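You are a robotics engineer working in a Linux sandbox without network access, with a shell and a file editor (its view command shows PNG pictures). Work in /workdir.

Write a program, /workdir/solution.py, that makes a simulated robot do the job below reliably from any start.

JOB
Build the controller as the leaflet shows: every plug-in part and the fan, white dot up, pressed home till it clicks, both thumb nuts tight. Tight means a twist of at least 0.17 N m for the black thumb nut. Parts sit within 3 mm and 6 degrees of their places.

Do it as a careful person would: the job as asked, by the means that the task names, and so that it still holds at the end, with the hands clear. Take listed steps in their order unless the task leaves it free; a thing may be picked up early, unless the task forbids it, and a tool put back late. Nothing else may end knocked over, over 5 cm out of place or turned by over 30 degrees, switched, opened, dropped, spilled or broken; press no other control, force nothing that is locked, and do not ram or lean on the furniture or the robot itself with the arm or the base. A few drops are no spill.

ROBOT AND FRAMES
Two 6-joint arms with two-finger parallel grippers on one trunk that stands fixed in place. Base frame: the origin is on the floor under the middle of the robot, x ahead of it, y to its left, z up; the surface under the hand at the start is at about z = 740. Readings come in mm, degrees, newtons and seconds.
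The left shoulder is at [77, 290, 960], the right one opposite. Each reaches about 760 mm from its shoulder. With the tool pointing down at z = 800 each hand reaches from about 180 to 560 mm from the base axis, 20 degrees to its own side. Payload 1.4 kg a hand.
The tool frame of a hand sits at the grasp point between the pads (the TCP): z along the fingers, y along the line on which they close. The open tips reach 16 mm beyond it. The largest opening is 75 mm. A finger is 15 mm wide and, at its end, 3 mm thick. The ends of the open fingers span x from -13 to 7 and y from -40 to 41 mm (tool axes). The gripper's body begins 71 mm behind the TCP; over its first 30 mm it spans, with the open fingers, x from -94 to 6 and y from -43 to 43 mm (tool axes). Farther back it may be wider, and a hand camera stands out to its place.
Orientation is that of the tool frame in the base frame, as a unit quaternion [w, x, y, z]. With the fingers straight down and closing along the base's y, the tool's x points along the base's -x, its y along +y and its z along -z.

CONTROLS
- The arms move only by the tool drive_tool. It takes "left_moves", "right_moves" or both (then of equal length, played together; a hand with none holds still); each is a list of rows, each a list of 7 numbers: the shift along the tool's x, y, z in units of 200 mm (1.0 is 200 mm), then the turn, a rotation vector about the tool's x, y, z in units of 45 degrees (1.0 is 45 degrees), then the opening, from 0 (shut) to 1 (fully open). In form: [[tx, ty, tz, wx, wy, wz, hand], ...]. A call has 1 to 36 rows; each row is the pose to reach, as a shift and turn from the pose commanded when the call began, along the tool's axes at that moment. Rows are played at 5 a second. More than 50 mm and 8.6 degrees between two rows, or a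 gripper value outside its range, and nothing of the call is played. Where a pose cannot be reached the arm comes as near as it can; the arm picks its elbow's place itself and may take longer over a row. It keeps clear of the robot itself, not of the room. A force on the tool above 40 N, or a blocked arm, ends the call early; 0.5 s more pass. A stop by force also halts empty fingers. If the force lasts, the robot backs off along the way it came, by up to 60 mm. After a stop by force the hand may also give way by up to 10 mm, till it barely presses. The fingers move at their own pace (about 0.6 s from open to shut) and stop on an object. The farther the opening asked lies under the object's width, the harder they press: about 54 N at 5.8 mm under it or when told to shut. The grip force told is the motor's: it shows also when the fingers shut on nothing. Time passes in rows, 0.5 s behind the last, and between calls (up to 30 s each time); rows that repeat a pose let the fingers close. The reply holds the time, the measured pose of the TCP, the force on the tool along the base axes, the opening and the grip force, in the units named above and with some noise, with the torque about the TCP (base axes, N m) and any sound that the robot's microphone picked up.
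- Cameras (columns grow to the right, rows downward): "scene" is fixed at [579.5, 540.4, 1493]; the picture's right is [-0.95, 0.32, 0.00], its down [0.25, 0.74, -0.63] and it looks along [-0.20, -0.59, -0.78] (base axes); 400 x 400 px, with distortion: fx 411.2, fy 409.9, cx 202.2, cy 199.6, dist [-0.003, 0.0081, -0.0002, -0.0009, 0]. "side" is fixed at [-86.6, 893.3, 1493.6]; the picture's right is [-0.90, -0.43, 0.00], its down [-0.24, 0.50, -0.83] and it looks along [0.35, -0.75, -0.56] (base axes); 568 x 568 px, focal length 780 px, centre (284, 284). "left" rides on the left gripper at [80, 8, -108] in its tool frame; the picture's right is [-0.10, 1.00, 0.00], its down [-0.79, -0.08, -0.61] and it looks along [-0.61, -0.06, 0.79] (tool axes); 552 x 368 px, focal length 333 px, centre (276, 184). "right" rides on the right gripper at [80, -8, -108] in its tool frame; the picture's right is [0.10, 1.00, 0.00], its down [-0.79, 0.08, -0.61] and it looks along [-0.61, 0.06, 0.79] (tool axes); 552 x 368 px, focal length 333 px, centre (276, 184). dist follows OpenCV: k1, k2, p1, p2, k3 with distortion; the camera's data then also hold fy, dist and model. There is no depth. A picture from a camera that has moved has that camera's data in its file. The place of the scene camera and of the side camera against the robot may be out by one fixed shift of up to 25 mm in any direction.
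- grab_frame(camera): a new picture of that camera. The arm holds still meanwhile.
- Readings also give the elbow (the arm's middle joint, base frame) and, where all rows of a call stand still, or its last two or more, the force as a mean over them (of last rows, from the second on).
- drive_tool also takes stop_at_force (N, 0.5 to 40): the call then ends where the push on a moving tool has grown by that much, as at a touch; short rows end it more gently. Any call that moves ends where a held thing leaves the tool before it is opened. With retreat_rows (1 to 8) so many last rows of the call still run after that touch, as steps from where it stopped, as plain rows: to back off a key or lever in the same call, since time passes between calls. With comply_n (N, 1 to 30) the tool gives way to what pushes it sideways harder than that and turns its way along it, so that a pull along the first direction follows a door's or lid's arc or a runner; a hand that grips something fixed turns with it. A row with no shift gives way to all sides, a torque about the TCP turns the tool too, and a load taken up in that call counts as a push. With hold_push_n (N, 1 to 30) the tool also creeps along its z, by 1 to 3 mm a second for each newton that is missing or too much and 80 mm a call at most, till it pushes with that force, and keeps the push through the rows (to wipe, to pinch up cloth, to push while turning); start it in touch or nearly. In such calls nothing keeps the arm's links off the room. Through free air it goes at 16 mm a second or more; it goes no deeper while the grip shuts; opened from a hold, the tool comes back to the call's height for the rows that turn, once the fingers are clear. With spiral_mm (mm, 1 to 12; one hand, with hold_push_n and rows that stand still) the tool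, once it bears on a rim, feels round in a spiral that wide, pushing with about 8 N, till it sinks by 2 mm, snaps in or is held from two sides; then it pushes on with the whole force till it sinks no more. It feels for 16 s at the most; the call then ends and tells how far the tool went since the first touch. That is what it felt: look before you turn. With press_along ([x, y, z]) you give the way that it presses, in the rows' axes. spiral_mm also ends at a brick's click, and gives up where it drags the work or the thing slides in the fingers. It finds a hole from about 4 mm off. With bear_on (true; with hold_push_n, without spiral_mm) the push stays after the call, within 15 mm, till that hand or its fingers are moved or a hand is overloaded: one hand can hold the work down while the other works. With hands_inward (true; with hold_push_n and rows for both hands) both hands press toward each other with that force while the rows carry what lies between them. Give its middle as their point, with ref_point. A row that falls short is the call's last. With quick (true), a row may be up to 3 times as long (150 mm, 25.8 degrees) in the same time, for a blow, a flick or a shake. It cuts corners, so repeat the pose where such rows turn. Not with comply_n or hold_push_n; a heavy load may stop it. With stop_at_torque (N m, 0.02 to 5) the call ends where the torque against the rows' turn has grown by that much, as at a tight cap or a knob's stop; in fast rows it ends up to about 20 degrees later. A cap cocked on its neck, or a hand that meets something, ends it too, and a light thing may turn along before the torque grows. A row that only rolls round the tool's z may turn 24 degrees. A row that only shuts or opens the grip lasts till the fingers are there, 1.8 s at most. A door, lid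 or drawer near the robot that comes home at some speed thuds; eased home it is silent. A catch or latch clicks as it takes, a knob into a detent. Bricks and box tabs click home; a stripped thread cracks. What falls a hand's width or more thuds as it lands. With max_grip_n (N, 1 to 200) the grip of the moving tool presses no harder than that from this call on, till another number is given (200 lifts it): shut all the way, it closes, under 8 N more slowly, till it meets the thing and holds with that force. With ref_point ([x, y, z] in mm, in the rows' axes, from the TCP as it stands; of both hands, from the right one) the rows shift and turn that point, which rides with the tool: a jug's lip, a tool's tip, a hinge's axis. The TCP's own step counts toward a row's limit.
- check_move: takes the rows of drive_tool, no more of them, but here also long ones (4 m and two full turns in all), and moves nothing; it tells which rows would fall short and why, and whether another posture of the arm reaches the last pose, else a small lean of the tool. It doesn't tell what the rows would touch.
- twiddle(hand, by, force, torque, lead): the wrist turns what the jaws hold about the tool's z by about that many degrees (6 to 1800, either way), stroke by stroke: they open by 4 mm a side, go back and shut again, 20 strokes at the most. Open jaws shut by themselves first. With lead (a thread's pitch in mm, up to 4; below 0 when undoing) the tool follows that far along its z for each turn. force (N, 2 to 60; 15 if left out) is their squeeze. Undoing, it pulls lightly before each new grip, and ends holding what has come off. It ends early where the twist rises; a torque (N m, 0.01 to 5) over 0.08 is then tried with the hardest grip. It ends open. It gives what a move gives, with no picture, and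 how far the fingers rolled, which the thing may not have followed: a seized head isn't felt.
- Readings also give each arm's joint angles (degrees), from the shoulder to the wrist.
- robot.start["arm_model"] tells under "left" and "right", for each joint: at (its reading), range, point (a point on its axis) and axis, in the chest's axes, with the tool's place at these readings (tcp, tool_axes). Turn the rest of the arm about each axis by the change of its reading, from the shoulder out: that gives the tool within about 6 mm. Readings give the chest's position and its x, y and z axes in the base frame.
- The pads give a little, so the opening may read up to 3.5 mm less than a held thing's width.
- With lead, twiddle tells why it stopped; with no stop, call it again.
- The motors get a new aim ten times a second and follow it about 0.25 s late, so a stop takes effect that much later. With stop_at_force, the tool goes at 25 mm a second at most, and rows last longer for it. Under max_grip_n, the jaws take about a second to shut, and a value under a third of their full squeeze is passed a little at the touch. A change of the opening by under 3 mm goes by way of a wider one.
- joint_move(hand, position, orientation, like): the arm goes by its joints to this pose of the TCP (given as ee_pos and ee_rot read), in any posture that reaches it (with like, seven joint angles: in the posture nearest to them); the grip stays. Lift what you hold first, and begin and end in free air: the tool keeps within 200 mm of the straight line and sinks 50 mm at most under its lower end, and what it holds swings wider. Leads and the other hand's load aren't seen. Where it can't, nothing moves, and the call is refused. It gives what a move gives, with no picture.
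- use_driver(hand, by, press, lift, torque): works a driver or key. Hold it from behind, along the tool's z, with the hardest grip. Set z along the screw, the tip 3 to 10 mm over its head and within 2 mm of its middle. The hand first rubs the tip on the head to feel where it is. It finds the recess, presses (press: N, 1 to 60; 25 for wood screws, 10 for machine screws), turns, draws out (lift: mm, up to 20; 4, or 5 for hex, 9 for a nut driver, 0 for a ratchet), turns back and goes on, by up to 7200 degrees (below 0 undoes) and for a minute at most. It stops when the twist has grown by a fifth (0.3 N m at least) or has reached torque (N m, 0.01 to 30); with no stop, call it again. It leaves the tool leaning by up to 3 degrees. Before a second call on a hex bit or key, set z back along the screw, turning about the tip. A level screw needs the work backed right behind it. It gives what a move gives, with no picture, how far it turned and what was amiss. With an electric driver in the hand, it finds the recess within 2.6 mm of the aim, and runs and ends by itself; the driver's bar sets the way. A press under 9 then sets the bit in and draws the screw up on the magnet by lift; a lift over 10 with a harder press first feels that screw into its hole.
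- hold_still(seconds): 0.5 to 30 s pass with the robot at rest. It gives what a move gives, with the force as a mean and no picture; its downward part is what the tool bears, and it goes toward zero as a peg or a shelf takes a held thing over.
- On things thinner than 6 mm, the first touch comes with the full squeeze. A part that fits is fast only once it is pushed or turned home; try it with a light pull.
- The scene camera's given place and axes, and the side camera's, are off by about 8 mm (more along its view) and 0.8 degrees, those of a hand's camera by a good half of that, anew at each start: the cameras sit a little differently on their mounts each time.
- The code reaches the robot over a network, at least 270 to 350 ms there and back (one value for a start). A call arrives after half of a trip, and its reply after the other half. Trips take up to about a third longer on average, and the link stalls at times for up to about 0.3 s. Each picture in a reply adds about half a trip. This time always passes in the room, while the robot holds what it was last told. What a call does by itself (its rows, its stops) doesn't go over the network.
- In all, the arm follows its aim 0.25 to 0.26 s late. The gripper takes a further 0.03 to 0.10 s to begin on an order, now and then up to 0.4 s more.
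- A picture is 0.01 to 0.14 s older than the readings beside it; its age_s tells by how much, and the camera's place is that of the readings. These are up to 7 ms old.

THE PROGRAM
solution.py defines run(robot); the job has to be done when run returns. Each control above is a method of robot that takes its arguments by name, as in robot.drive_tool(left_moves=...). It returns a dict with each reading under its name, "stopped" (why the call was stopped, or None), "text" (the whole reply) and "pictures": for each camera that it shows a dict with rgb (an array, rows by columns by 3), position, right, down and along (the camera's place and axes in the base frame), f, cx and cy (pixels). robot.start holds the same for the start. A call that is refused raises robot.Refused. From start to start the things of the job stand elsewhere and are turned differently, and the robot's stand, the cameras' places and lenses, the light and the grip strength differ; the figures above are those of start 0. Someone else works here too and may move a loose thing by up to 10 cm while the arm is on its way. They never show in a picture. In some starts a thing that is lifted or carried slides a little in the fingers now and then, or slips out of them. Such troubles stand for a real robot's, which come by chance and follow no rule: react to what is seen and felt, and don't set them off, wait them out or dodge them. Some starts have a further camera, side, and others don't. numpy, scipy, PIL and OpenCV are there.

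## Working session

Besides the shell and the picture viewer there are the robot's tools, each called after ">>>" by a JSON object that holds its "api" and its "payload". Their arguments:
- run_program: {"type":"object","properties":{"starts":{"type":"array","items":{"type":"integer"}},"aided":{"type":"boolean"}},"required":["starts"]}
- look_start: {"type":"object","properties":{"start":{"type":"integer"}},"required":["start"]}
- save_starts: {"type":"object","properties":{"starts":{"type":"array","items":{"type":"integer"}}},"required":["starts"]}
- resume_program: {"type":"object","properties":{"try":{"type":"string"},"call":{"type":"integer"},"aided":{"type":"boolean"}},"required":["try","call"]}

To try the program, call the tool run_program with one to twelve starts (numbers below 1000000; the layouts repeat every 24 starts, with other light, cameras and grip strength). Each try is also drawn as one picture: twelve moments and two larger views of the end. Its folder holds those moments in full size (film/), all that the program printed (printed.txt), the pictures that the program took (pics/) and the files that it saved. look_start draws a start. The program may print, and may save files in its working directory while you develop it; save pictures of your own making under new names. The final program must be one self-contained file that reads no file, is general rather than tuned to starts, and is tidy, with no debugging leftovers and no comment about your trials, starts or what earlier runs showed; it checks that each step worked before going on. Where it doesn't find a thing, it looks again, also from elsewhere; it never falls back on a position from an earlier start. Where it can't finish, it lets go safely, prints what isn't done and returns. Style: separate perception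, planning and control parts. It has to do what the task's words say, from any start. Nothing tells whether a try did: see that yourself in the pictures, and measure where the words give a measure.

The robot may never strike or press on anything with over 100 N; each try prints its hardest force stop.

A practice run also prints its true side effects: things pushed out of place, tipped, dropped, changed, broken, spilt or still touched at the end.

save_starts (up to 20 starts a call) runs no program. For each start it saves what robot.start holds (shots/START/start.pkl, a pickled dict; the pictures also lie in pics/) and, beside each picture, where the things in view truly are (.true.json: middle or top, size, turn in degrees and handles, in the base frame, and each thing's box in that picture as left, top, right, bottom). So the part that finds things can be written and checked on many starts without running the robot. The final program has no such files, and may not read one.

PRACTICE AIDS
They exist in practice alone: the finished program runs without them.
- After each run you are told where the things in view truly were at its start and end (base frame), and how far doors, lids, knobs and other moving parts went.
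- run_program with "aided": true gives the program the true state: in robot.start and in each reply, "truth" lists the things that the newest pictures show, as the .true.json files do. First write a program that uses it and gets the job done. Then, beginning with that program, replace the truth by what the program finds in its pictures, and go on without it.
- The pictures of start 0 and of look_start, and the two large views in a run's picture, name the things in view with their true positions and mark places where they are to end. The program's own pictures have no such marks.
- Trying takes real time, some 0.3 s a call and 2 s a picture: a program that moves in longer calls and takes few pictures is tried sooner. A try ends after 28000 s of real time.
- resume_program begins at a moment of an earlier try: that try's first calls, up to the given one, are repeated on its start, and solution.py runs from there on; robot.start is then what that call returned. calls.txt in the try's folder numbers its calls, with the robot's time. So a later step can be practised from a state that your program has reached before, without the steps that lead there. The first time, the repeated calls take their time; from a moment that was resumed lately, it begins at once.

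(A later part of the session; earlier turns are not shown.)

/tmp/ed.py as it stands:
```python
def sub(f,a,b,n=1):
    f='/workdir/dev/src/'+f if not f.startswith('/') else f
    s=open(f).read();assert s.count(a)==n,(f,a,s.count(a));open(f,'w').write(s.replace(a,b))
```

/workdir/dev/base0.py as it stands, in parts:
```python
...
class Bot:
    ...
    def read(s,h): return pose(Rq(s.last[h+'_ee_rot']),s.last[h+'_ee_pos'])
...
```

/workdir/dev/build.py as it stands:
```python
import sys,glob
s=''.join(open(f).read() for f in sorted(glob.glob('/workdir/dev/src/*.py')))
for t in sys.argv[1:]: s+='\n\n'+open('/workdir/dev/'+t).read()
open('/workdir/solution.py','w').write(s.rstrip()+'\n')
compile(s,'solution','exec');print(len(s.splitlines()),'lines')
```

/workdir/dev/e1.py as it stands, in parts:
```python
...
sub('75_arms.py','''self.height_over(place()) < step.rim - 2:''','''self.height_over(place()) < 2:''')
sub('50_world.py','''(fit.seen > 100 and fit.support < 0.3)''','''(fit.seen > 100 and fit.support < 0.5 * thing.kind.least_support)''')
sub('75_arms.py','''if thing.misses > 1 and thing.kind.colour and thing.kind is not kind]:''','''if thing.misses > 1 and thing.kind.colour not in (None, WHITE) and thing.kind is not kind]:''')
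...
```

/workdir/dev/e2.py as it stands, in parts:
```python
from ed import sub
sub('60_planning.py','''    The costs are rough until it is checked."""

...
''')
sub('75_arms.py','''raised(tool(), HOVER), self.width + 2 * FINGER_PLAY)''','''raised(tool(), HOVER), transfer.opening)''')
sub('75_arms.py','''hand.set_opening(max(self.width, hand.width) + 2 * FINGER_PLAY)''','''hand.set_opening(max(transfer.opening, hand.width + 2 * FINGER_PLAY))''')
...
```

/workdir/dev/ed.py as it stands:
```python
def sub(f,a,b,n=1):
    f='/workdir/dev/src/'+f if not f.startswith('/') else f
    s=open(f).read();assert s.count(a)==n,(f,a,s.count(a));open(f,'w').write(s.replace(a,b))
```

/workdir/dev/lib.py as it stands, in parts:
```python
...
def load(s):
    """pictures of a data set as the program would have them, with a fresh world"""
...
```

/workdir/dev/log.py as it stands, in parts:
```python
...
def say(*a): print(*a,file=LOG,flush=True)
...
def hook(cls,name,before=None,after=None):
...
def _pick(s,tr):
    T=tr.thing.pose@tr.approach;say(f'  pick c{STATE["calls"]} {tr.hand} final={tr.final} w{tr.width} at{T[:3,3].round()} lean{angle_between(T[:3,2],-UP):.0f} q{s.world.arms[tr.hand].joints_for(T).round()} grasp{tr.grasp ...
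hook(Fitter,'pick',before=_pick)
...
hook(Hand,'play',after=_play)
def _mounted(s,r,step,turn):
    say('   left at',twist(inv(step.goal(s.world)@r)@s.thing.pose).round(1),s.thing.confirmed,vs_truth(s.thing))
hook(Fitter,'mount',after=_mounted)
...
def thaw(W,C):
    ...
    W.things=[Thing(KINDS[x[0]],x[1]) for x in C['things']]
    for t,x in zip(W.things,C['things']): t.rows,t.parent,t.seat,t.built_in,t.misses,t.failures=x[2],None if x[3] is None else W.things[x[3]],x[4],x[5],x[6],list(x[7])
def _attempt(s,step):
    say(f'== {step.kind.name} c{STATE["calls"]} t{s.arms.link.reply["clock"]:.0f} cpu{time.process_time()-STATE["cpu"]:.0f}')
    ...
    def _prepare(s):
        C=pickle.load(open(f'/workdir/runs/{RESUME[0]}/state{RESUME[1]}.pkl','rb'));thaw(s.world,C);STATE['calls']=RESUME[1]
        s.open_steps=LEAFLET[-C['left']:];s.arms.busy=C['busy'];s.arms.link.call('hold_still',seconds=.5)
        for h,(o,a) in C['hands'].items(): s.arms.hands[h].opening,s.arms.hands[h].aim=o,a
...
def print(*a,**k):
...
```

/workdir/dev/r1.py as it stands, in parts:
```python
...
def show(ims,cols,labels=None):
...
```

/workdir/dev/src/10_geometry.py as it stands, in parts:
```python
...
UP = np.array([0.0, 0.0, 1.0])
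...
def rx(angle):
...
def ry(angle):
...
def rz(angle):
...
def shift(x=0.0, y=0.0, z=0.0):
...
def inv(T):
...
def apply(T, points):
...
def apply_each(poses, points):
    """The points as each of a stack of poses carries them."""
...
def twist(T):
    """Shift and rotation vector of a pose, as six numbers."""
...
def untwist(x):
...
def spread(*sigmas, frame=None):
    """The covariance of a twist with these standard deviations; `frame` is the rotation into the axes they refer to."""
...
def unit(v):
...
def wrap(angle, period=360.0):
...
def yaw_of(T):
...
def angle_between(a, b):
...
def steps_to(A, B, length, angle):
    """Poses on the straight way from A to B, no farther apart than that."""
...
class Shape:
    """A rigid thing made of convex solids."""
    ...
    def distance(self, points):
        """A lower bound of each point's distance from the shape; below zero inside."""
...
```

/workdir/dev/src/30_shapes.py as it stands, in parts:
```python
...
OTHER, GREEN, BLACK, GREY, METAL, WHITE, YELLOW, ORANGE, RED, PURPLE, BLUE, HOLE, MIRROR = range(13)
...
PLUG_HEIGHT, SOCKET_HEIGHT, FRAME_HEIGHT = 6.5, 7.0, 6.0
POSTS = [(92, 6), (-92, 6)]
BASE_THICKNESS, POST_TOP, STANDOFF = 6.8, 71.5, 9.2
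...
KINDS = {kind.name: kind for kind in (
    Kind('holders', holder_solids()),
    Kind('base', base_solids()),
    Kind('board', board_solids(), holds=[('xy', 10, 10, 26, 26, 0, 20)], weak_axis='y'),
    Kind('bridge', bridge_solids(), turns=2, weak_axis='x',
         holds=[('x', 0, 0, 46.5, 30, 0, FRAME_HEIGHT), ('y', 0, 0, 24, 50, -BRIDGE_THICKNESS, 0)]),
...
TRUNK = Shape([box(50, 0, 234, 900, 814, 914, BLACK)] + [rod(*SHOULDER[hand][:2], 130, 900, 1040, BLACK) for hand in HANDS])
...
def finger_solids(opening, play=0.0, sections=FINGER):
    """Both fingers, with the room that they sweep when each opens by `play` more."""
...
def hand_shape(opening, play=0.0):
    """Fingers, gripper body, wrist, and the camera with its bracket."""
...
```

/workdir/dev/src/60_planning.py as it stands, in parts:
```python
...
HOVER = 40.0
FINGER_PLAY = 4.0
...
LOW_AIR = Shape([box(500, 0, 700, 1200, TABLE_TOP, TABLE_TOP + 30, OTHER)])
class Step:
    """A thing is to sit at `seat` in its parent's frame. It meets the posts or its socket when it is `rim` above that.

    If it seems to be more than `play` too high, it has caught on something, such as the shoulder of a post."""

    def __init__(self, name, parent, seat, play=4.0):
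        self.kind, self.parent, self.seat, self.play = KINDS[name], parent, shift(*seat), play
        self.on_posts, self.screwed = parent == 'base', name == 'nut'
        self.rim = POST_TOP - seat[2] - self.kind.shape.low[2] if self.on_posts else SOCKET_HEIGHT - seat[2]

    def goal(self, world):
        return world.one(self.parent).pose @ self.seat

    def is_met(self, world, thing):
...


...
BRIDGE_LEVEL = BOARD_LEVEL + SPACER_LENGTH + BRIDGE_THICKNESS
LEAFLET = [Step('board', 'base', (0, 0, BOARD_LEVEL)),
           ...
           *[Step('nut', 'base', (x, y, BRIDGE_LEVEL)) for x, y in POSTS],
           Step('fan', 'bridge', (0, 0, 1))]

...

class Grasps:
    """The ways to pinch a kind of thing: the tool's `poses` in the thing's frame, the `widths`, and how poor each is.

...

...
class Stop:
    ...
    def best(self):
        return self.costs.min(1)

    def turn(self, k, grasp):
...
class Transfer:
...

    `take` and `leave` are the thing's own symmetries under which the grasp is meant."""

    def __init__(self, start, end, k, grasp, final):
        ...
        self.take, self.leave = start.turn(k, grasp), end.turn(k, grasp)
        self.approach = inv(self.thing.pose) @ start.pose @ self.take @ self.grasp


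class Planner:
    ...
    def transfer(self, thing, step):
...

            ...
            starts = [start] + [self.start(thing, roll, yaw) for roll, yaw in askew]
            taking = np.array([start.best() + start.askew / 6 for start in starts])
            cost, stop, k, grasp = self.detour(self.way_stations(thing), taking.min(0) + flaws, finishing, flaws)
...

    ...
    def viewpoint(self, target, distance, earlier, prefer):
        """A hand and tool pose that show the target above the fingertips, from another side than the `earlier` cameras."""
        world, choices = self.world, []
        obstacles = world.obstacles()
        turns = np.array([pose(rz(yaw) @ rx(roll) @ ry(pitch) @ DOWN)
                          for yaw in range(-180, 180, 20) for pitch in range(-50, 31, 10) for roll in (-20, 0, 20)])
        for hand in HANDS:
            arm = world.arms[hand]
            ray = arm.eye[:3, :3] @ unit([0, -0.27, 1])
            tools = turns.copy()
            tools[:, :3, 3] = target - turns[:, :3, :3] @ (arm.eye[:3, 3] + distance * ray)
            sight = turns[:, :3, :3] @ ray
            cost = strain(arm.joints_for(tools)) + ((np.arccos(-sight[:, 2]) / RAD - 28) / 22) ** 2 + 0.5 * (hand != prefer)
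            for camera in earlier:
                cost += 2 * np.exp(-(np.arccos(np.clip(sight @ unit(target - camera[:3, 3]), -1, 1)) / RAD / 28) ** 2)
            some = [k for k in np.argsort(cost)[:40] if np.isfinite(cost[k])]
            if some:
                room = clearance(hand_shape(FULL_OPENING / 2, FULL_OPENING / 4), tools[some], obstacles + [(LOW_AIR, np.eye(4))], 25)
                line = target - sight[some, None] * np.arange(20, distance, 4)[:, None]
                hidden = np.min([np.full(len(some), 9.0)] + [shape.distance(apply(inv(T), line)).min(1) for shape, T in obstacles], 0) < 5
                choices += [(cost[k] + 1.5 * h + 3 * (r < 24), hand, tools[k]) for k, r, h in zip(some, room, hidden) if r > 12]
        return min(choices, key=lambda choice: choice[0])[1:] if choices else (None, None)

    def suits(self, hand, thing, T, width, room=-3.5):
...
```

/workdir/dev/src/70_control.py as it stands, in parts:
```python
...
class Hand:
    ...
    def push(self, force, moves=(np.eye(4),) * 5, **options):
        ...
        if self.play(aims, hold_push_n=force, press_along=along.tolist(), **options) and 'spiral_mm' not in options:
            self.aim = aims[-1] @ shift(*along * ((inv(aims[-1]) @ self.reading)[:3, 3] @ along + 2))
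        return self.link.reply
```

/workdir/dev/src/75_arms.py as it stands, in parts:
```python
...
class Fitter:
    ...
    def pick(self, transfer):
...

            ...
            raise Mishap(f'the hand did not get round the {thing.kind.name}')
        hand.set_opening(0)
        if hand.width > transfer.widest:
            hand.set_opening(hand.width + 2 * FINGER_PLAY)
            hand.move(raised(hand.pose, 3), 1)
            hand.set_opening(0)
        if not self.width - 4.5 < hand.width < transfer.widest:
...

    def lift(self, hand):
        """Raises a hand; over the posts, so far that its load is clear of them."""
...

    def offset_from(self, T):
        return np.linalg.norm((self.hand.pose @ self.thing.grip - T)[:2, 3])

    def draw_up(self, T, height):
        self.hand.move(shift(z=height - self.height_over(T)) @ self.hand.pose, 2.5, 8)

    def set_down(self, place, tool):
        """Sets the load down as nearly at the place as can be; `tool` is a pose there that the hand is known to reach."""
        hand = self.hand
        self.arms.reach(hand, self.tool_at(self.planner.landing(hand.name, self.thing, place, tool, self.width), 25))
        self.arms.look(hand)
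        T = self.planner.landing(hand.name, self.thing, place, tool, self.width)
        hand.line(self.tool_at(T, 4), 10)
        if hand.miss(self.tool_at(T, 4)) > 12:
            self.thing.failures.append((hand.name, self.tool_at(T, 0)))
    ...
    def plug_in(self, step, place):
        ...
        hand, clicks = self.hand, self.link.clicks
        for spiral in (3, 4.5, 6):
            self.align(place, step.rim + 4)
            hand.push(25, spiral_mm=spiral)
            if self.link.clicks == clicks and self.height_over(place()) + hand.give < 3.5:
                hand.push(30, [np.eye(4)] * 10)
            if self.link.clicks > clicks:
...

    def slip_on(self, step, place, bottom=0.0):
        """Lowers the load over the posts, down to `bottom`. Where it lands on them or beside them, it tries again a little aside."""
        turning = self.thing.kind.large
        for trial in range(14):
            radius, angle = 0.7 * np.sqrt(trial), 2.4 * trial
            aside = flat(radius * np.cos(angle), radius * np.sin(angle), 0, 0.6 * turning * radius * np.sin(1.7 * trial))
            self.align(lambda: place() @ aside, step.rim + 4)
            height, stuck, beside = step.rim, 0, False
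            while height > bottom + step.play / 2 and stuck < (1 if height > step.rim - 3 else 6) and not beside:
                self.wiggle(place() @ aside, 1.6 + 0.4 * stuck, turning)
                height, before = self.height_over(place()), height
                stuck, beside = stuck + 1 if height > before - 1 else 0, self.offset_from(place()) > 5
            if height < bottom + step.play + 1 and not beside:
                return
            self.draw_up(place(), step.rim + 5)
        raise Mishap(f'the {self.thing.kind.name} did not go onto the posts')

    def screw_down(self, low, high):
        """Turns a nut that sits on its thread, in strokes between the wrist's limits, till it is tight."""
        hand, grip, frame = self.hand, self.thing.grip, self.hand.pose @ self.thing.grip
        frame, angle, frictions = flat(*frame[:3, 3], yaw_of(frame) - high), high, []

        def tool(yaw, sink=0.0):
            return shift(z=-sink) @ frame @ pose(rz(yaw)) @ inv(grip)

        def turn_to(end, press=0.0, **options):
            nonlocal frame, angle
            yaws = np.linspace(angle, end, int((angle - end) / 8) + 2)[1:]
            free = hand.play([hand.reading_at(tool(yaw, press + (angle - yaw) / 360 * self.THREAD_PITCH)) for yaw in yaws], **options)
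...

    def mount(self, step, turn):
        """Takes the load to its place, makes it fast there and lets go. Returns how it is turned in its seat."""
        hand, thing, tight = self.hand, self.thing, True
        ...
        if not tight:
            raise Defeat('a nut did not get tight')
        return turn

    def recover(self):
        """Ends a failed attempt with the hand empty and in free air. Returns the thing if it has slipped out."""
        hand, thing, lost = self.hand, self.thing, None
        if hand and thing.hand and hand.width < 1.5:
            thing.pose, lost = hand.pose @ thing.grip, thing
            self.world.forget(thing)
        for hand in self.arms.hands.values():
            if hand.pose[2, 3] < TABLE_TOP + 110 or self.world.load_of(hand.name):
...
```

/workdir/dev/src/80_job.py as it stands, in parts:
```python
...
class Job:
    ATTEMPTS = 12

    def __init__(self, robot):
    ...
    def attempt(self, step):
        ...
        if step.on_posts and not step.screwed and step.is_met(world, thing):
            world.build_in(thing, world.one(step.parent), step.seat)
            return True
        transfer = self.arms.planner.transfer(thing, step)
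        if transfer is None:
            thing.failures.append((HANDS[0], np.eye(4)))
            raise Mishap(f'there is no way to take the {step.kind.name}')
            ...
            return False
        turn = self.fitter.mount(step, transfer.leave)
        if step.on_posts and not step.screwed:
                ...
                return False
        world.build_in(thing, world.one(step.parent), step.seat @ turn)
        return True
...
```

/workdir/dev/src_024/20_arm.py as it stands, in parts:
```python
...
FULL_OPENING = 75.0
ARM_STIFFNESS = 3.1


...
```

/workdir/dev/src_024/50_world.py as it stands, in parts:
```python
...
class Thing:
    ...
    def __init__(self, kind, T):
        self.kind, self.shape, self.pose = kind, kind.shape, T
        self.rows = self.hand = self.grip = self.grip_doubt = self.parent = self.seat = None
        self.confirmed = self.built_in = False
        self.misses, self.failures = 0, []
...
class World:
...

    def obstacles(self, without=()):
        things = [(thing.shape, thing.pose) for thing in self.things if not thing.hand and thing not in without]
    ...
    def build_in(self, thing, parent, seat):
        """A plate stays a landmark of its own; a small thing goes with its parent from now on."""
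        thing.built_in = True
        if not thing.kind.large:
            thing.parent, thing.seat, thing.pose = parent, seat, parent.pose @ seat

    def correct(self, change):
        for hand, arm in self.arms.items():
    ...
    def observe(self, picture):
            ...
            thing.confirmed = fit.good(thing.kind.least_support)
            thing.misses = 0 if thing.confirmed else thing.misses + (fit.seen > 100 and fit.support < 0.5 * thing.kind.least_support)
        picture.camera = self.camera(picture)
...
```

```bash
cd /workdir/dev; cp -r src src_026; cat > e3.py <<'E'
from ed import sub
# --- world
sub('50_world.py','''        self.rows = self.hand = self.grip = self.grip_doubt = self.parent = self.seat = None
        self.confirmed''','''        self.rows = self.hand = self.grip = self.grip_doubt = self.parent = None
        self.seat = np.eye(4)
        self.confirmed''')
sub('50_world.py','''    def obstacles(self, without=()):''','''    def frame(self, name):
        """The pose of a plate of the assembly. That of the base is taken from all plates that are seen on it."""
        own, plates = self.one(name).pose, [plate for plate in self.assembly() if plate.confirmed]
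        if name != 'base' or not plates:
            return own
        return own @ untwist(np.mean([twist(inv(own) @ plate.pose @ inv(plate.seat)) for plate in plates], 0))

    def obstacles(self, without=()):''')
sub('50_world.py','''        thing.built_in = True
        if not thing.kind.large:
            thing.parent, thing.seat, thing.pose = parent, seat, parent.pose @ seat
''','''        thing.built_in = True
        thing.seat = min(seat @ thing.kind.symmetries, key=lambda turned: abs(wrap(yaw_of(parent.pose @ turned) - yaw_of(thing.pose))))
        if not thing.kind.large:
            thing.parent, thing.pose = parent, parent.pose @ thing.seat
''')
sub('50_world.py','(fit.seen > 100 and fit.support','(fit.seen > 70 and fit.support')
# --- planning
sub('60_planning.py','''    If it seems to be more than `play` too high, it has caught on something, such as the shoulder of a post."""

    def __init__(self, name, parent, seat, play=4.0):
        self.kind, self.parent, self.seat, self.play = KINDS[name], parent, shift(*seat), play
        self.on_posts, self.screwed = parent == 'base', name == 'nut'
        self.rim = POST_TOP - seat[2] - self.kind.shape.low[2] if self.on_posts else SOCKET_HEIGHT - seat[2]

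    def goal(self, world):
        return world.one(self.parent).pose @ self.seat
''','''    If it seems to be more than `play` too high, it has caught on something, such as the shoulder of a post."""

    def __init__(self, name, parent, seat, play=4.0):
        self.kind, self.parent, self.seat, self.play = KINDS[name], parent, shift(*seat), play
        self.on_posts, self.screwed = parent == 'base' and name != 'fan', name == 'nut'
        self.rim = POST_TOP - seat[2] - self.kind.shape.low[2] if self.on_posts else SOCKET_HEIGHT - 1

    def goal(self, world):
        return world.frame(self.parent) @ self.seat
''')
sub('60_planning.py',"Step('fan', 'bridge', (0, 0, 1))]","Step('fan', 'base', (0, POSTS[0][1], BRIDGE_LEVEL + 1))]")
sub('60_planning.py','''    `take` and `leave` are the thing's own symmetries under which the grasp is meant."""
''','''    `take` and `leave` are the thing's own symmetries under which the grasp is meant. `risk` is the cost of taking it."""
''')
sub('60_planning.py','''        self.approach = inv(self.thing.pose) @ start.pose @ self.take @ self.grasp
''','''        self.approach = inv(self.thing.pose) @ start.pose @ self.take @ self.grasp
        self.risk = start.best()[k, grasp] + start.grasps.flaws[grasp]
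''')
sub('60_planning.py','''        return self.costs.min(1)
''','''        return self.costs.min(1) + self.askew / 6
''')
sub('60_planning.py','np.array([start.best() + start.askew / 6 for start in starts])','np.array([start.best() for start in starts])')
sub('60_planning.py','''        world, choices = self.world, []
        obstacles = world.obstacles()
        turns = np.array([pose(rz(yaw) @ rx(roll) @ ry(pitch) @ DOWN)
                          for yaw in range(-180, 180, 20) for pitch in range(-50, 31, 10) for roll in (-20, 0, 20)])
        for hand in HANDS:
            arm = world.arms[hand]
            ray = arm.eye[:3, :3] @ unit([0, -0.27, 1])
            tools = turns.copy()
            tools[:, :3, 3] = target - turns[:, :3, :3] @ (arm.eye[:3, 3] + distance * ray)
            sight = turns[:, :3, :3] @ ray
''','''        obstacles, choices = self.world.obstacles(), []
        for hand, arm in self.world.arms.items():
            ray = arm.eye[:3, :3] @ unit([0, -0.27, 1])
            tools = tools_round(target, arm.eye[:3, 3] + distance * ray, range(-50, 31, 10))
            sight = tools[:, :3, :3] @ ray
''')
sub('60_planning.py','''            some = [k for k in np.argsort(cost)[:40] if np.isfinite(cost[k])]
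            if some:
                room = clearance(hand_shape(FULL_OPENING / 2, FULL_OPENING / 4), tools[some], obstacles + [(LOW_AIR, np.eye(4))], 25)
                line = target - sight[some, None] * np.arange(20, distance, 4)[:, None]
                hidden = np.min([np.full(len(some), 9.0)] + [shape.distance(apply(inv(T), line)).min(1) for shape, T in obstacles], 0) < 5
                choices += [(cost[k] + 1.5 * h + 3 * (r < 24), hand, tools[k]) for k, r, h in zip(some, room, hidden) if r > 12]
        return min(choices, key=lambda choice: choice[0])[1:] if choices else (None, None)
''','''            some = np.flatnonzero(np.isfinite(cost))
            if len(some):
                room = clearance(hand_shape(FULL_OPENING / 2, FULL_OPENING / 4), tools[some], obstacles + [(LOW_AIR, np.eye(4))], 25)
                line = target - sight[some, None] * np.arange(20, distance, 4)[:, None]
                hidden = np.min([shape.distance(apply(inv(T), line)).min(1) for shape, T in obstacles], 0) < 5
                choices += [(cost[k] + 1.5 * h + 3 * (r < 24), hand, tools[k]) for k, r, h in zip(some, room, hidden) if r > 12]
        return min(choices, key=lambda choice: choice[0])[1:] if choices else (None, None)

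    def drag(self, thing):
        """For a small thing that is hard to take: a hand, its pose with the fingertips on the thing, and a move to a better place."""
        world, obstacles, lying = self.world, self.world.obstacles([thing]), self.start(thing).pose
        corners, shares = apply(thing.pose, thing.shape.corners), np.linspace(0, 1, 5)[:, None]
        top = np.r_[corners[corners[:, 2] > corners[:, 2].max() - 2, :2].mean(0), corners[:, 2].max()]

        def cost_after(move):
            path = np.array([shift(*point + 3 * UP) for point in shares[1:] * move]) @ thing.pose
            if clearance(thing.shape, path, obstacles, 2).min() < 1 or world.ground((top + 1.4 * move)[:2]) < corners[:, 2].min() - 4:
                return np.inf
            stop = Stop(world, thing, shift(*move) @ lying).check()
            reach = min(np.linalg.norm(top + move - shoulder) for shoulder in SHOULDER.values())
            return min((stop.best() + stop.grasps.flaws).min(), 20) + abs(reach - 450) / 20

        moves = [length * rz(heading)[0] for heading in range(0, 360, 20) for length in (18, 28, 40)]
        gain, move = min(zip(map(cost_after, moves), moves), key=lambda entry: entry[0])
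        tools, choices = tools_round(top, [1, 0, 16], range(-70, 21, 5)), []
        tools[:, 2, 3] += top[2] - apply_each(tools, finger_solids(0)[0].corners)[..., 2].min(1)
        for hand, arm in world.arms.items():
            ends = np.array([raised(tools, HOVER), tools, shift(*move) @ tools])
            cost = strain(arm.joints_for(ends)).max(0) + 2 * (1 + tools[:, 2, 2])
            some = np.flatnonzero(np.isfinite(cost))
            if len(some):
                room = np.min([clearance(hand_shape(0), end[some], obstacles, 8) for end in ends[1:]], 0)
                choices += [(cost[k] + 3 * np.exp(-r / 3), hand, tools[k]) for k, r in zip(some, room) if r > 1]
        return (*min(choices, key=lambda choice: choice[0])[1:], move) if choices and np.isfinite(gain) else None
''')
sub('60_planning.py','''class Grasps:''','''def tools_round(target, point, pitches):
    """Tool poses of all headings and many leans that bring a point of the tool to the target."""
    turns = [rz(yaw) @ rx(roll) @ ry(pitch) @ DOWN for yaw in range(-180, 180, 20) for pitch in pitches for roll in (-20, 0, 20)]
    return np.array([pose(R, target - R @ point) for R in turns])


class Grasps:''')
# --- control
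sub('70_control.py',"@ along + 2))","@ along + force / JOINT_STIFFNESS))")
sub('20_arm.py',"ARM_STIFFNESS = 3.1\n","# Newtons for each mm by which the tool trails its aim, and by which the arm bends beyond what its readings show.\nJOINT_STIFFNESS, ARM_STIFFNESS = 2.3, 3.1\n")
sub('75_arms.py','''    def lift(self, hand):''','''    def drag(self, thing, name, tool, move):
        """Draws a thing along under the shut fingertips."""
        hand, approach = self.arms.use(name), inv(thing.pose) @ tool
        self.arms.reach(hand, raised(tool, HOVER), 0)
        self.arms.look(hand)
        if thing.misses or hand.move(shift(z=5) @ thing.pose @ approach, 1) > 6:
            raise Mishap(f'the hand did not get to the {thing.kind.name}')
        hand.push(3, [np.eye(4)] * 7)
        hand.push(3, steps_to(np.eye(4), shift(*move), 2, 1))
        self.world.put(thing, shift(*move) @ thing.pose, spread(8, 8, 1, 1, 1, 10))
        thing.failures.clear()
        self.lift(hand)

    def lift(self, hand):''')
sub('75_arms.py','''        hand.line(self.tool_at(T, 4), 10)
        if hand.miss(self.tool_at(T, 4)) > 12:''','''        if hand.move(self.tool_at(T, 12), 4) > 12 or hand.move(self.tool_at(T, 4), 5, 10) > 12:''')
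sub('75_arms.py','''    def offset_from(self, T):
        return np.linalg.norm((self.hand.pose @ self.thing.grip - T)[:2, 3])
''','''    def offset_from(self, T):
        return (self.hand.pose @ self.thing.grip - T)[:2, 3]

    def sight(self):
        """The line from the hand's camera to the load. Along it the pictures tell least."""
        return unit((self.hand.pose @ self.thing.grip - self.hand.pose @ self.hand.arm.eye)[:3, 3])

    def scatter(self, rank, pitch):
        """An offset out of a widening pattern that is drawn out along the line of sight."""
        ahead = unit(self.sight()[:2])
        along, across = pitch * np.sqrt(rank) * rz(137.5 * rank)[:2, 0]
        return 1.5 * along * ahead + across * ahead[::-1] * [-1, 1]
''')
sub('75_arms.py','''        for spiral in (3, 4.5, 6):
            self.align(place, step.rim + 4)
            hand.push(25, spiral_mm=spiral)
            if self.link.clicks == clicks and self.height_over(place()) + hand.give < 3.5:
''','''        for rank, spiral in ((0, 3), (0, 4.5), (1, 4.5), (3, 4.5), (2, 4.5)):
            aside = shift(*self.scatter(rank, 1.3))
            self.align(lambda: aside @ place(), step.rim + 4)
            hand.push(25, spiral_mm=spiral)
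            if self.link.clicks == clicks and self.height_over(place()) + hand.give < 2.5:
''')
a=open('src/75_arms.py').read();i,j=a.index('    def slip_on'),a.index('    def screw_down')
a=a[:i]+'''    def slip_on(self, step, place, bottom=0.0):
        """Lowers the load over the posts, down to `bottom`. Where it lands on them or beside them, it tries again a little aside.

        The height at which it lands tells where it is along the line of sight; once it has caught a post, that tells more."""
        turning, centre, rank = self.thing.kind.large, np.zeros(2), 0
        for trial in range(24):
            aside, turn = centre + self.scatter(rank, 0.7), pose(rz(0.4 * turning * np.sqrt(rank) * np.sin(1.7 * rank)))

            def target():
                return shift(*aside) @ place() @ turn

            self.align(target, step.rim + 4)
            height, stuck, caught, beside = step.rim, 0, False, False
            while height > bottom + step.play / 2 and stuck < (6 if caught else 1) and not beside:
                self.wiggle(target(), 1.6 + 0.4 * stuck, turning)
                height, before = self.height_over(place()), height
                stuck, beside = stuck + 1 if height > before - 1 else 0, np.linalg.norm(self.offset_from(place())) > 7
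                caught = height < step.rim - 3.5 and not beside
                aside = aside + 0.3 * caught * self.offset_from(target())
            if caught and height < bottom + step.play + 1:
                return
            if trial == 0 and self.thing.kind.colour == WHITE and not beside:
                centre = np.clip(height + 0.8 - step.rim, -3, 4) * 0.7 * self.sight()[:2] / min(self.sight()[2], -0.7)
            centre, rank = (aside, 0) if caught and rank else (centre, rank + 1)
            self.draw_up(place(), step.rim + 5)
        raise Mishap(f'the {self.thing.kind.name} did not go onto the posts')

'''+a[j:]
open('src/75_arms.py','w').write(a)
sub('75_arms.py','''                hand.set_opening(0)
                angle = high
''','''                hand.set_opening(0)
                angle = high
                if self.is_empty():
                    raise Mishap('the nut has come off its post')
''')
sub('75_arms.py','''    def mount(self, step, turn):
        """Takes the load to its place, makes it fast there and lets go. Returns how it is turned in its seat."""''','''    def mount(self, step, turn):
        """Takes the load to its place, turned by one of its symmetries, makes it fast there and lets go."""''')
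sub('75_arms.py','''            raise Defeat('a nut did not get tight')
        return turn
''','''            raise Defeat('a nut did not get tight')

    def is_empty(self):
        """Whether the shut fingers have lost their load; in place of a nut they may hold its post."""
        return self.hand.width < (self.width / 2 if self.thing.kind.round else 1.5)
''')
sub('75_arms.py','''        if hand and thing.hand and hand.width < 1.5:
            thing.pose, lost = hand.pose @ thing.grip, thing
            self.world.forget(thing)
''','''        if hand and thing.hand and self.is_empty():
            thing.pose, lost = hand.pose @ thing.grip, thing
            self.world.forget(thing)
            hand.set_opening(hand.width + 2 * FINGER_PLAY)
''')
# --- job
sub('80_job.py','''        if transfer is None:
''','''        drag = (transfer is None or transfer.risk > self.RISKY) and not thing.kind.large and self.arms.planner.drag(thing)
        if drag:
            self.fitter.drag(thing, *drag)
            return False
        if transfer is None:
''')
sub('80_job.py','turn = self.fitter.mount(step, transfer.leave)','self.fitter.mount(step, transfer.leave)')
sub('80_job.py','step.seat @ turn)','step.seat)')
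sub('80_job.py','    ATTEMPTS = 12\n','    ATTEMPTS = 14\n    RISKY = 8.5\n')
E
python3 e3.py; cat > u12.py <<'E'
from q2 import *
import multiprocessing as mp
def job(run):
    f=min(glob.glob(run+'/state*.pkl'),key=lambda s:int(re.search(r'state(\d+)',s)[1]))
    C=pickle.load(open(f,'rb'));W=World();thaw(W,C);W.fixtures[0]=(TRUNK,np.eye(4));PL=Planner(W);out=[]
    for t in W.things: t.seat=np.eye(4) if t.seat is None else t.seat
    for step in LEAFLET:
        loose=[t for t in W.of_kind(step.kind.name) if not t.built_in]
        if not loose: continue
        th=loose[0];tr=PL.transfer(th,step)
        if tr is None or tr.risk>5: out.append(f'{run[-2:]} {th.kind.name} {th.middle.round()} tilt{angle_between(th.pose[:3,2],UP):.0f} risk {tr.risk if tr else 99:.1f} open{tr.opening-tr.width if tr else 0:.0f}')
        th.pose=step.goal(W);W.build_in(th,W.one(step.parent),step.seat)
    return out
if __name__=='__main__':
    with mp.Pool(2) as p:
        for o in p.imap(job,sorted(glob.glob('/workdir/runs/02[46]_start*'))): print('\n'.join(o),flush=True) if o else None
E
OMP_NUM_THREADS=1 timeout 560 python3 u12.py
```

```text
64 processor [699. 165. 749.] tilt0 risk 6.7 open12
67 processor [711. 184. 752.] tilt102 risk 9.0 open14
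74 processor [640.  98. 751.] tilt17 risk 6.7 open12
80 processor [628. 138. 758.] tilt0 risk 6.8 open14
80 driver [717.  34. 749.] tilt180 risk 9.9 open16
```

```bash
cd /workdir/dev; python3 - <<'E'
s=open('log.py').read()
s=s.replace("x[4],x[5],x[6],list(x[7])\n","np.eye(4) if x[4] is None else x[4],x[5],x[6],list(x[7])\n    for t in W.assembly()[1:]: W.build_in(t,W.one('base'),[s for s in LEAFLET if s.kind is t.kind][0].seat);t.confirmed=True\n")
s=s.replace("""def _mounted(s,r,step,turn):
    say('   left at',twist(inv(step.goal(s.world)@r)@s.thing.pose).round(1)""","""hook(Fitter,'drag',before=lambda s,th,n,T,m: say('  DRAG',th.kind.name,n,m.round(),'lean %.0f'%angle_between(T[:3,2],-UP),s.world.arms[n].joints_for(T).round()))
def _mounted(s,r,step,turn):
    say('   left at',min((twist(inv(step.goal(s.world)@y)@s.thing.pose) for y in s.thing.kind.symmetries),key=lambda x:abs(x[5])).round(1)""")
s=s.replace("f' open{tr.opening-tr.width:.0f}'","f' open{tr.opening-tr.width:.0f} risk{tr.risk:.1f}'")
open('log.py','w').write(s)
E
cat > u13.py <<'E'
from q2 import *
def st(name):
    C=pickle.load(open('/workdir/runs/'+name,'rb'));W=World();thaw(W,C);W.fixtures[0]=(TRUNK,np.eye(4));return W,Planner(W)
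for n in (226,248):
    W,PL=st(f'026_start80/state{n}.pkl');th=max(W.of_kind('driver'),key=lambda t:t.middle[0]);th.failures=[]
    for k in range(3):
        t=time.time();d=PL.drag(th);print(n,th.middle.round(),d and (d[0],d[2].round(),angle_between(d[1][:3,2],-UP),W.arms[d[0]].joints_for(d[1]).round()),time.time()-t)
        if not d: break
        th.pose=shift(*d[2])@th.pose;tr=PL.transfer(th,LEAFLET[4]);print('  then',tr and (tr.risk,tr.opening-tr.width,tr.width,tr.grasp[:3,3].round()))
        if tr and tr.risk<8.5: break
W,PL=st(sorted(glob.glob('/workdir/runs/026_start75/state*.pkl'))[0].split('runs/')[1])
for p in [(218,147,750),(200,-100,750),(215,300,750),(760,0,750),(500,100,780)]:
  cams=[]
  for k in range(2):
    t=time.time();h,T=PL.viewpoint(np.array(p,float),190,cams,'left');print(p,h,h and (T[:3,3].round(),W.arms[h].joints_for(T).round()),'%.2f'%(time.time()-t))
    if h: cams.append(T@W.arms[h].eye)
E
timeout 300 python3 u13.py
```

```text
226 [716.  33. 749.] ('left', array([-20.,  35.,   0.]), np.float64(52.841445855948415), array([21., 82., 32., 15., 95., 30.])) 2.185918092727661
  then (np.float64(8.711416593382966), np.float64(14.0), np.float64(22.0), array([12.,  0., -2.]))
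226 [696.  67. 749.] ('left', array([-7., 39.,  0.]), np.float64(48.3588567320902), array([ 21.,  73.,  48.,  13.,  91., -25.])) 1.0196805000305176
  then (np.float64(3.190136718194263), np.float64(8.0), np.float64(22.0), array([ 7.,  0., -3.]))
248 [723.  26. 750.] None 0.4566669464111328
(218, 147, 750) left (array([234., 116., 801.]), array([ 50.,  36., 106.,  55.,  91., -10.])) 0.21
(218, 147, 750) left (array([251., 157., 801.]), array([ 20.,  28., 121.,  45.,  75.,  39.])) 0.21
(200, -100, 750) right (array([227., -81., 804.]), array([50., 40., 98., 59., 88.,  9.])) 0.26
(200, -100, 750) right (array([227., -81., 804.]), array([50., 40., 98., 59., 88.,  9.])) 0.27
(215, 300, 750) None None 0.14
(215, 300, 750) None None 0.11
(760, 0, 750) None None 0.03
(760, 0, 750) None None 0.03
(500, 100, 780) left (array([476.,  89., 836.]), array([ 34.,  36.,  93.,  31.,  96., -67.])) 0.09
(500, 100, 780) left (array([484., 118., 837.]), array([ 18.,  30., 103.,  26.,  91.,  98.])) 0.16
```

```bash
cd /workdir/dev; cat > e4.py <<'E'
from ed import sub
sub('60_planning.py','def tools_round(target, point, pitches):','def tools_round(target, point, pitches, rolls):')
sub('60_planning.py','for pitch in pitches for roll in (-20, 0, 20)]','for pitch in pitches for roll in rolls]')
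sub('60_planning.py','range(-50, 31, 10))','range(-50, 31, 10), (-20, 0, 20))')
sub('60_planning.py','range(-70, 21, 5))','range(-70, 21, 10), range(-60, 61, 10))')
sub('60_planning.py','''        return min(choices, key=lambda choice: choice[0])[1:] if choices else (None, None)
''','''        if not choices and distance < 350:
            return self.viewpoint(target, distance + 40, earlier, prefer)
        return min(choices, key=lambda choice: choice[0])[1:] if choices else (None, None)
''')
sub('60_planning.py',"apply_each(tools, finger_solids(0)[0].corners)[..., 2].min(1)","apply_each(tools, Shape(finger_solids(0)).corners)[..., 2].min(1)")
E
python3 e4.py; timeout 300 python3 u13.py
```

```text
226 [716.  33. 749.] ('left', array([-20.,  35.,   0.]), np.float64(52.841445855948415), array([ 22.,  76.,  51.,   3.,  81., -80.])) 1.8491699695587158
  then (np.float64(8.711416593382966), np.float64(14.0), np.float64(22.0), array([12.,  0., -2.]))
226 [696.  67. 749.] ('left', array([-7., 39.,  0.]), np.float64(43.95820700261776), array([ 19.,  71.,  52.,  16.,  77., -81.])) 1.1337223052978516
  then (np.float64(3.190136718194263), np.float64(8.0), np.float64(22.0), array([ 7.,  0., -3.]))
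248 [723.  26. 750.] ('left', array([-31., -26.,   0.]), np.float64(52.841445855948415), array([ 23.,  79.,  44.,   7.,  81., -80.])) 0.520195722579956
  then (np.float64(8.855875871134252), np.float64(12.0), np.float64(8.0), array([ 0., 15., -9.]))
248 [692.   1. 750.] ('right', array([ -7., -39.,   0.]), np.float64(50.72654979265046), array([24., 73., 56.,  0., 93., 84.])) 0.8427093029022217
  then (np.float64(7.913282353294634), np.float64(12.0), np.float64(16.0), array([ 0., 19., -1.]))
(218, 147, 750) left (array([234., 116., 801.]), array([ 50.,  36., 106.,  55.,  91., -10.])) 0.27
(218, 147, 750) left (array([251., 157., 801.]), array([ 20.,  28., 121.,  45.,  75.,  39.])) 0.22
(200, -100, 750) right (array([227., -81., 804.]), array([50., 40., 98., 59., 88.,  9.])) 0.21
(200, -100, 750) right (array([227., -81., 804.]), array([50., 40., 98., 59., 88.,  9.])) 0.21
(215, 300, 750) left (array([249., 314., 840.]), array([ -3.,  19., 123.,  58.,  81., -46.])) 0.33
(215, 300, 750) left (array([244., 283., 841.]), array([  1.,  12., 128.,  56.,  98.,  62.])) 0.29
(760, 0, 750) left (array([621.,  -8., 853.]), array([ 30.,  62.,  48.,  29., 107.,  51.])) 0.26
(760, 0, 750) left (array([621.,  -8., 853.]), array([ 30.,  62.,  48.,  29., 107.,  51.])) 0.27
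(500, 100, 780) left (array([476.,  89., 836.]), array([ 34.,  36.,  93.,  31.,  96., -67.])) 0.14
(500, 100, 780) left (array([484., 118., 837.]), array([ 18.,  30., 103.,  26.,  91.,  98.])) 0.15
```

```bash
cd /workdir/dev; python3 - <<'E'
s=open('log.py').read()
s=s.replace("s.open_steps=LEAFLET[-C['left']:];","s.open_steps=LEAFLET[-C['left']:][:RESUME[2]];")
open('log.py','w').write(s)
E
echo "RESUME=('026_start80',226,1)" > res.py; python3 build.py aid.py res.py log.py
```

```text
2473 lines
```

>>> {"api": "resume_program", "payload": {"try": "026_start80", "call": 226, "aided": true}}

```text
start 80: the program ran to its end; ended at 722 s after 159 calls; force stops 0; side effects: none; picture: runs/028_start80/film.png
truly, at the start (base frame, mm): grey controller base middle [461.0, -73.0, 788.0], turned -90.0 degrees; green main board middle [601.0, -105.0, 768.0], turned -90.0 degrees; white spacer middle [368.0, -103.0, 762.0], turned 6.0 degrees; white spacer middle [336.0, -219.0, 762.0], turned 22.0 degrees; grey fan bridge middle [427.0, -309.0, 761.0], turned -90.0 degrees; processor module middle [620.0, 150.0, 758.0], turned -90.0 degrees; purple driver module middle [708.0, 47.0, 750.0], turned -9.0 degrees; purple driver module middle [326.0, -84.0, 750.0], turned 175.0 degrees; purple driver module middle [390.0, 131.0, 759.0], turned 151.0 degrees; yellow relay middle [404.0, 85.0, 760.0], turned -36.0 degrees; red fuse middle [411.0, 235.0, 743.0], turned 178.0 degrees; orange terminal middle [338.0, -158.0, 751.0], turned 35.0 degrees; orange terminal middle [310.0, 95.0, 751.0], turned 29.0 degrees; black thumb nut middle [716.0, -354.0, 747.0], turned -96.0 degrees; black thumb nut middle [532.0, -369.0, 756.0], turned 130.0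 degrees; black fan middle [530.0, -310.0, 759.0], turned -90.0 degrees
truly, at the end (base frame, mm): grey controller base middle [455.0, -72.0, 788.0], turned -89.0 degrees; green main board middle [455.0, -72.0, 776.0], turned -89.0 degrees; white spacer middle [368.0, -103.0, 762.0], turned 6.0 degrees; white spacer middle [352.0, -204.0, 746.0], turned -46.0 degrees; grey fan bridge middle [425.0, -308.0, 761.0], turned -89.0 degrees; processor module middle [489.0, -27.0, 777.0], turned -90.0 degrees; purple driver module middle [423.0, -79.0, 778.0], turned -90.0 degrees; purple driver module middle [423.0, -42.0, 778.0], turned 90.0 degrees; purple driver module middle [422.0, -7.0, 778.0], turned 91.0 degrees; yellow relay middle [396.0, 85.0, 760.0], turned -35.0 degrees; red fuse middle [411.0, 235.0, 743.0], turned 178.0 degrees; orange terminal middle [338.0, -158.0, 751.0], turned 35.0 degrees; orange terminal middle [310.0, 95.0, 751.0], turned 29.0 degrees; black thumb nut middle [716.0, -354.0, 747.0], turned -96.0 degrees; black thumb nut middle [530.0, -366.0, 756.0], turned 131.0 degrees; black fan middle [526.0, -307.0, 759.0], turned -89.0 degrees
Trying again: the fingers missed the driver.
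Trying again: the driver could not be set down.
The controller is built.
```

```bash
cd /workdir/runs; cut -c1-200 028_start80/log.txt | head -90
```

```text
== driver c227 t417 cpu0
   look#0 c230 l  
   look#1 c232 l nut91 
   identify driver [716.  33. 749.] -> [717.  32. 750.] merit 1.58 tilt 180
  enter driver [717.  32. 749.] m1.58  [err [  9.1 -15.2  -0.6] y0 t179/180]
  DRAG driver left [-31.  26.   0.] lean 53 [ 22.  76.  50.   4.  81. -80.]
   look#2 c234 l dri82 
== driver c241 t454 cpu10
   look#3 c243 l  
   look#4 c245 l nut82 
   identify driver [686.  57. 749.] -> [680.  62. 750.] merit 0.93 tilt 180
   look#5 c247 l  
   identify driver [680.  62. 750.] -> [681.  61. 749.] merit 0.84 tilt 179
  SEARCH driver
   look#6 c249 l hol43/16 
   look#7 c251 l boa90 hol45/15 bas67 
   look#8 c253 l hol69/22 
   look#9 c255 l  
   look#10 c257 l nut88 
   identify driver [677.  62. 753.] -> [680.  61. 750.] merit 1.09 tilt 180
  enter driver [679.  60. 749.] m1.09  [err [ 11.5 -14.5  -1.1] y-0 t179/180]
  search -> True
  pick c257 left final=False w16.0 at[668.  60. 768.] lean50 q[ 24.  72.  50.  13. 110.  19.] grasp[11.   0.  -9.2] open8 risk4.1 to[330.  20. 759.] tilt180
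   look#11 c259 l dri37 
   close w20.7
   close w20.3
PRINT Trying again: the fingers missed the driver.
== driver c270 t513 cpu27
   look#12 c272 l  
   look#13 c274 l nut90 
   identify driver [679.  60. 749.] -> [680.  60. 749.] merit 1.17 tilt 180
  enter driver [680.  60. 749.] m1.17 
  pick c274 left final=False w16.0 at[669.  60. 768.] lean50 q[ 24.  73.  49.  14. 111.  19.] grasp[11.   0.  -9.2] open8 risk5.4 to[330.  20. 759.] tilt180
   look#14 c276 l dri47 
   close w14.6
   shut w14.6 off [3.2 0.8 0.1] 
   look#15 c288 l *dri62 bas89 boa74 hol49 spa62 ter82 rel88  [err [ 9.  -6.9 -1.2] y-2 t180/179]
   ! c289 F[1 1 1] Tz-0.01 w14.6  left hand out of reach, approached as far as the arm can: row 1 (row 1: the arm would meet the robot's body; short by 19.0 mm and 1.0 degrees)
   ! c290 F[ 1 -1  0] Tz-0.03 w14.6  left hand out of reach, approached as far as the arm can: row 1 (row 1: the arm would meet the robot's body; short by 12.0 mm and 0.0 degrees)
   ! c291 F[2 1 1] Tz0.01 w14.6  left hand out of reach, approached as far as the arm can: row 1 (row 1: the arm would meet the robot's body; short by 12.0 mm and 0.0 degrees)
   ! c292 F[2 0 2] Tz-0.03 w14.6  left hand out of reach, approached as far as the arm can: row 1 (row 1: the arm would meet the robot's body; short by 12.0 mm and 0.0 degrees)
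PRINT Trying again: the driver could not be set down.
   look#16 c295 l *dri57  [err [ 12.  -13.8   0.3] y-1 t179/179]
    push4 c298 [-145.4  255.5  -10. ] y0.7 F[-1  0  3] Tz-0.05 w14.6  
== driver c302 t564 cpu39
   look#17 c304 l  
   look#18 c306 l nut86 
   identify driver [685.  58. 749.] -> [688.  54. 750.] merit 1.57 tilt 179
  enter driver [688.  53. 749.] m1.57 
  DRAG driver left [ 7. 39.  0.] lean 40 [ 23.  71.  53.  18.  87. -93.]
   look#19 c308 l hol46 dri79 
== driver c315 t598 cpu52
   look#20 c317 l  
   look#21 c319 l nut81 
   identify driver [694.  93. 749.] -> [700.  85. 750.] merit 1.62 tilt 179
  enter driver [700.  84. 750.] m1.62 
  pick c319 left final=False w22.0 at[686.  84. 760.] lean50 q[ 21.  76.  46.  14. 108.  17.] grasp[13.2  0.  -0.8] open8 risk5.6 to[330. 310. 748.] tilt90
   look#22 c321 l dri73 
   close w20.7
   shut w20.7 off [ 1.  -0.1 -0.2] 
   look#23 c332 l *dri61  [err [10.  -3.  -0.7] y-52 t91/93]
    push4 c335 [-399.5  -99.7  -22.4] y7.2 F[1 0 7] Tz0.08 w20.7  
== driver c338 t635 cpu57
   look#24 c340 l fus58 
   look#25 c342 l  
   identify driver [330. 323. 746.] -> [335. 323. 748.] merit 1.72 tilt 93
  enter driver [336. 324. 747.] m1.72  [err [13.6 -3.3 -1.2] y-7 t93/95]
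  pick c342 left final=False w18.3 at[336. 339. 760.] lean35 q[-32.  45. 114.  44.  62.  54.] grasp[-13.2   0.   25.3] open8 risk2.4 to[ 330. -290.  740.] tilt0
   look#26 c344 l dri86 
   close w16.7
   shut w16.7 off [-0.8  0.7  0.2]  [err [13.5 -4.5 -0.2] y17 t93/95]
   look#27 c351 l *dri61 bri47 spa19 fan0 nut0 nut63  [err [-0.1 -7.2 -0.2] y-2 t1/4]
    push4 c354 [208.2 -95.5 -29.7] y30.4 F[0 3 3] Tz0.0 w16.7  
== driver c357 t670 cpu61
   look#28 c360 r bri70 boa89 bas77 spa28 ter74 
   look#29 c362 r bri77/10 
   identify driver [ 332. -295.  748.] -> [ 334. -297.  748.] merit 1.82 tilt 0
  enter driver [ 334. -296.  750.] m1.82  [err [ 1.3 -5.9 -0.5] y-2 t0/0]
  pick c362 right final=True w13.7 at[ 334. -296.  768.] lean0 q[  6.  28. 123.  29.  89. -27.] grasp[ 0.  -0.  28.1] open8 risk0.8
   look#30 c364 r bri83/10 spa17 dri72 nut78 spa7 ter77 
   close w12.9
   shut w12.9 off [-0.2  0.2  0.4]  [err [ 1.6 -6.3 -0.6] y-2 t0/0]
   look#31 c375 r *dri84 bas71 boa88/11 spa80 hol28  [err [ 5.1 -7.8 -0.7] y-1 t0/0]
   look#32 c377 r *dri86 bas73 boa88 hol31/10  [err [ 4.8 -8.4 -0.4] y-1 t0/0]
    push25 c380 [-2.5 -1.4 -1.2] y-0.5 F[1 0 4] Tz0.0 w12.9  5 (right hand): it sank and bears again, or is held from two sides [-0.6, -0.3, -4.9] heard: snap
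   look#33 c384 r bas76 boa86 hol21 dri95 
   left at [ 0.3  0.4 -0.3 -0.1 -0.2 -0.9] True  [err [ 5.3 -8.  -0.6] y-1 t0/1]
PRINT The controller is built.
END c385 t722 cpu66
```

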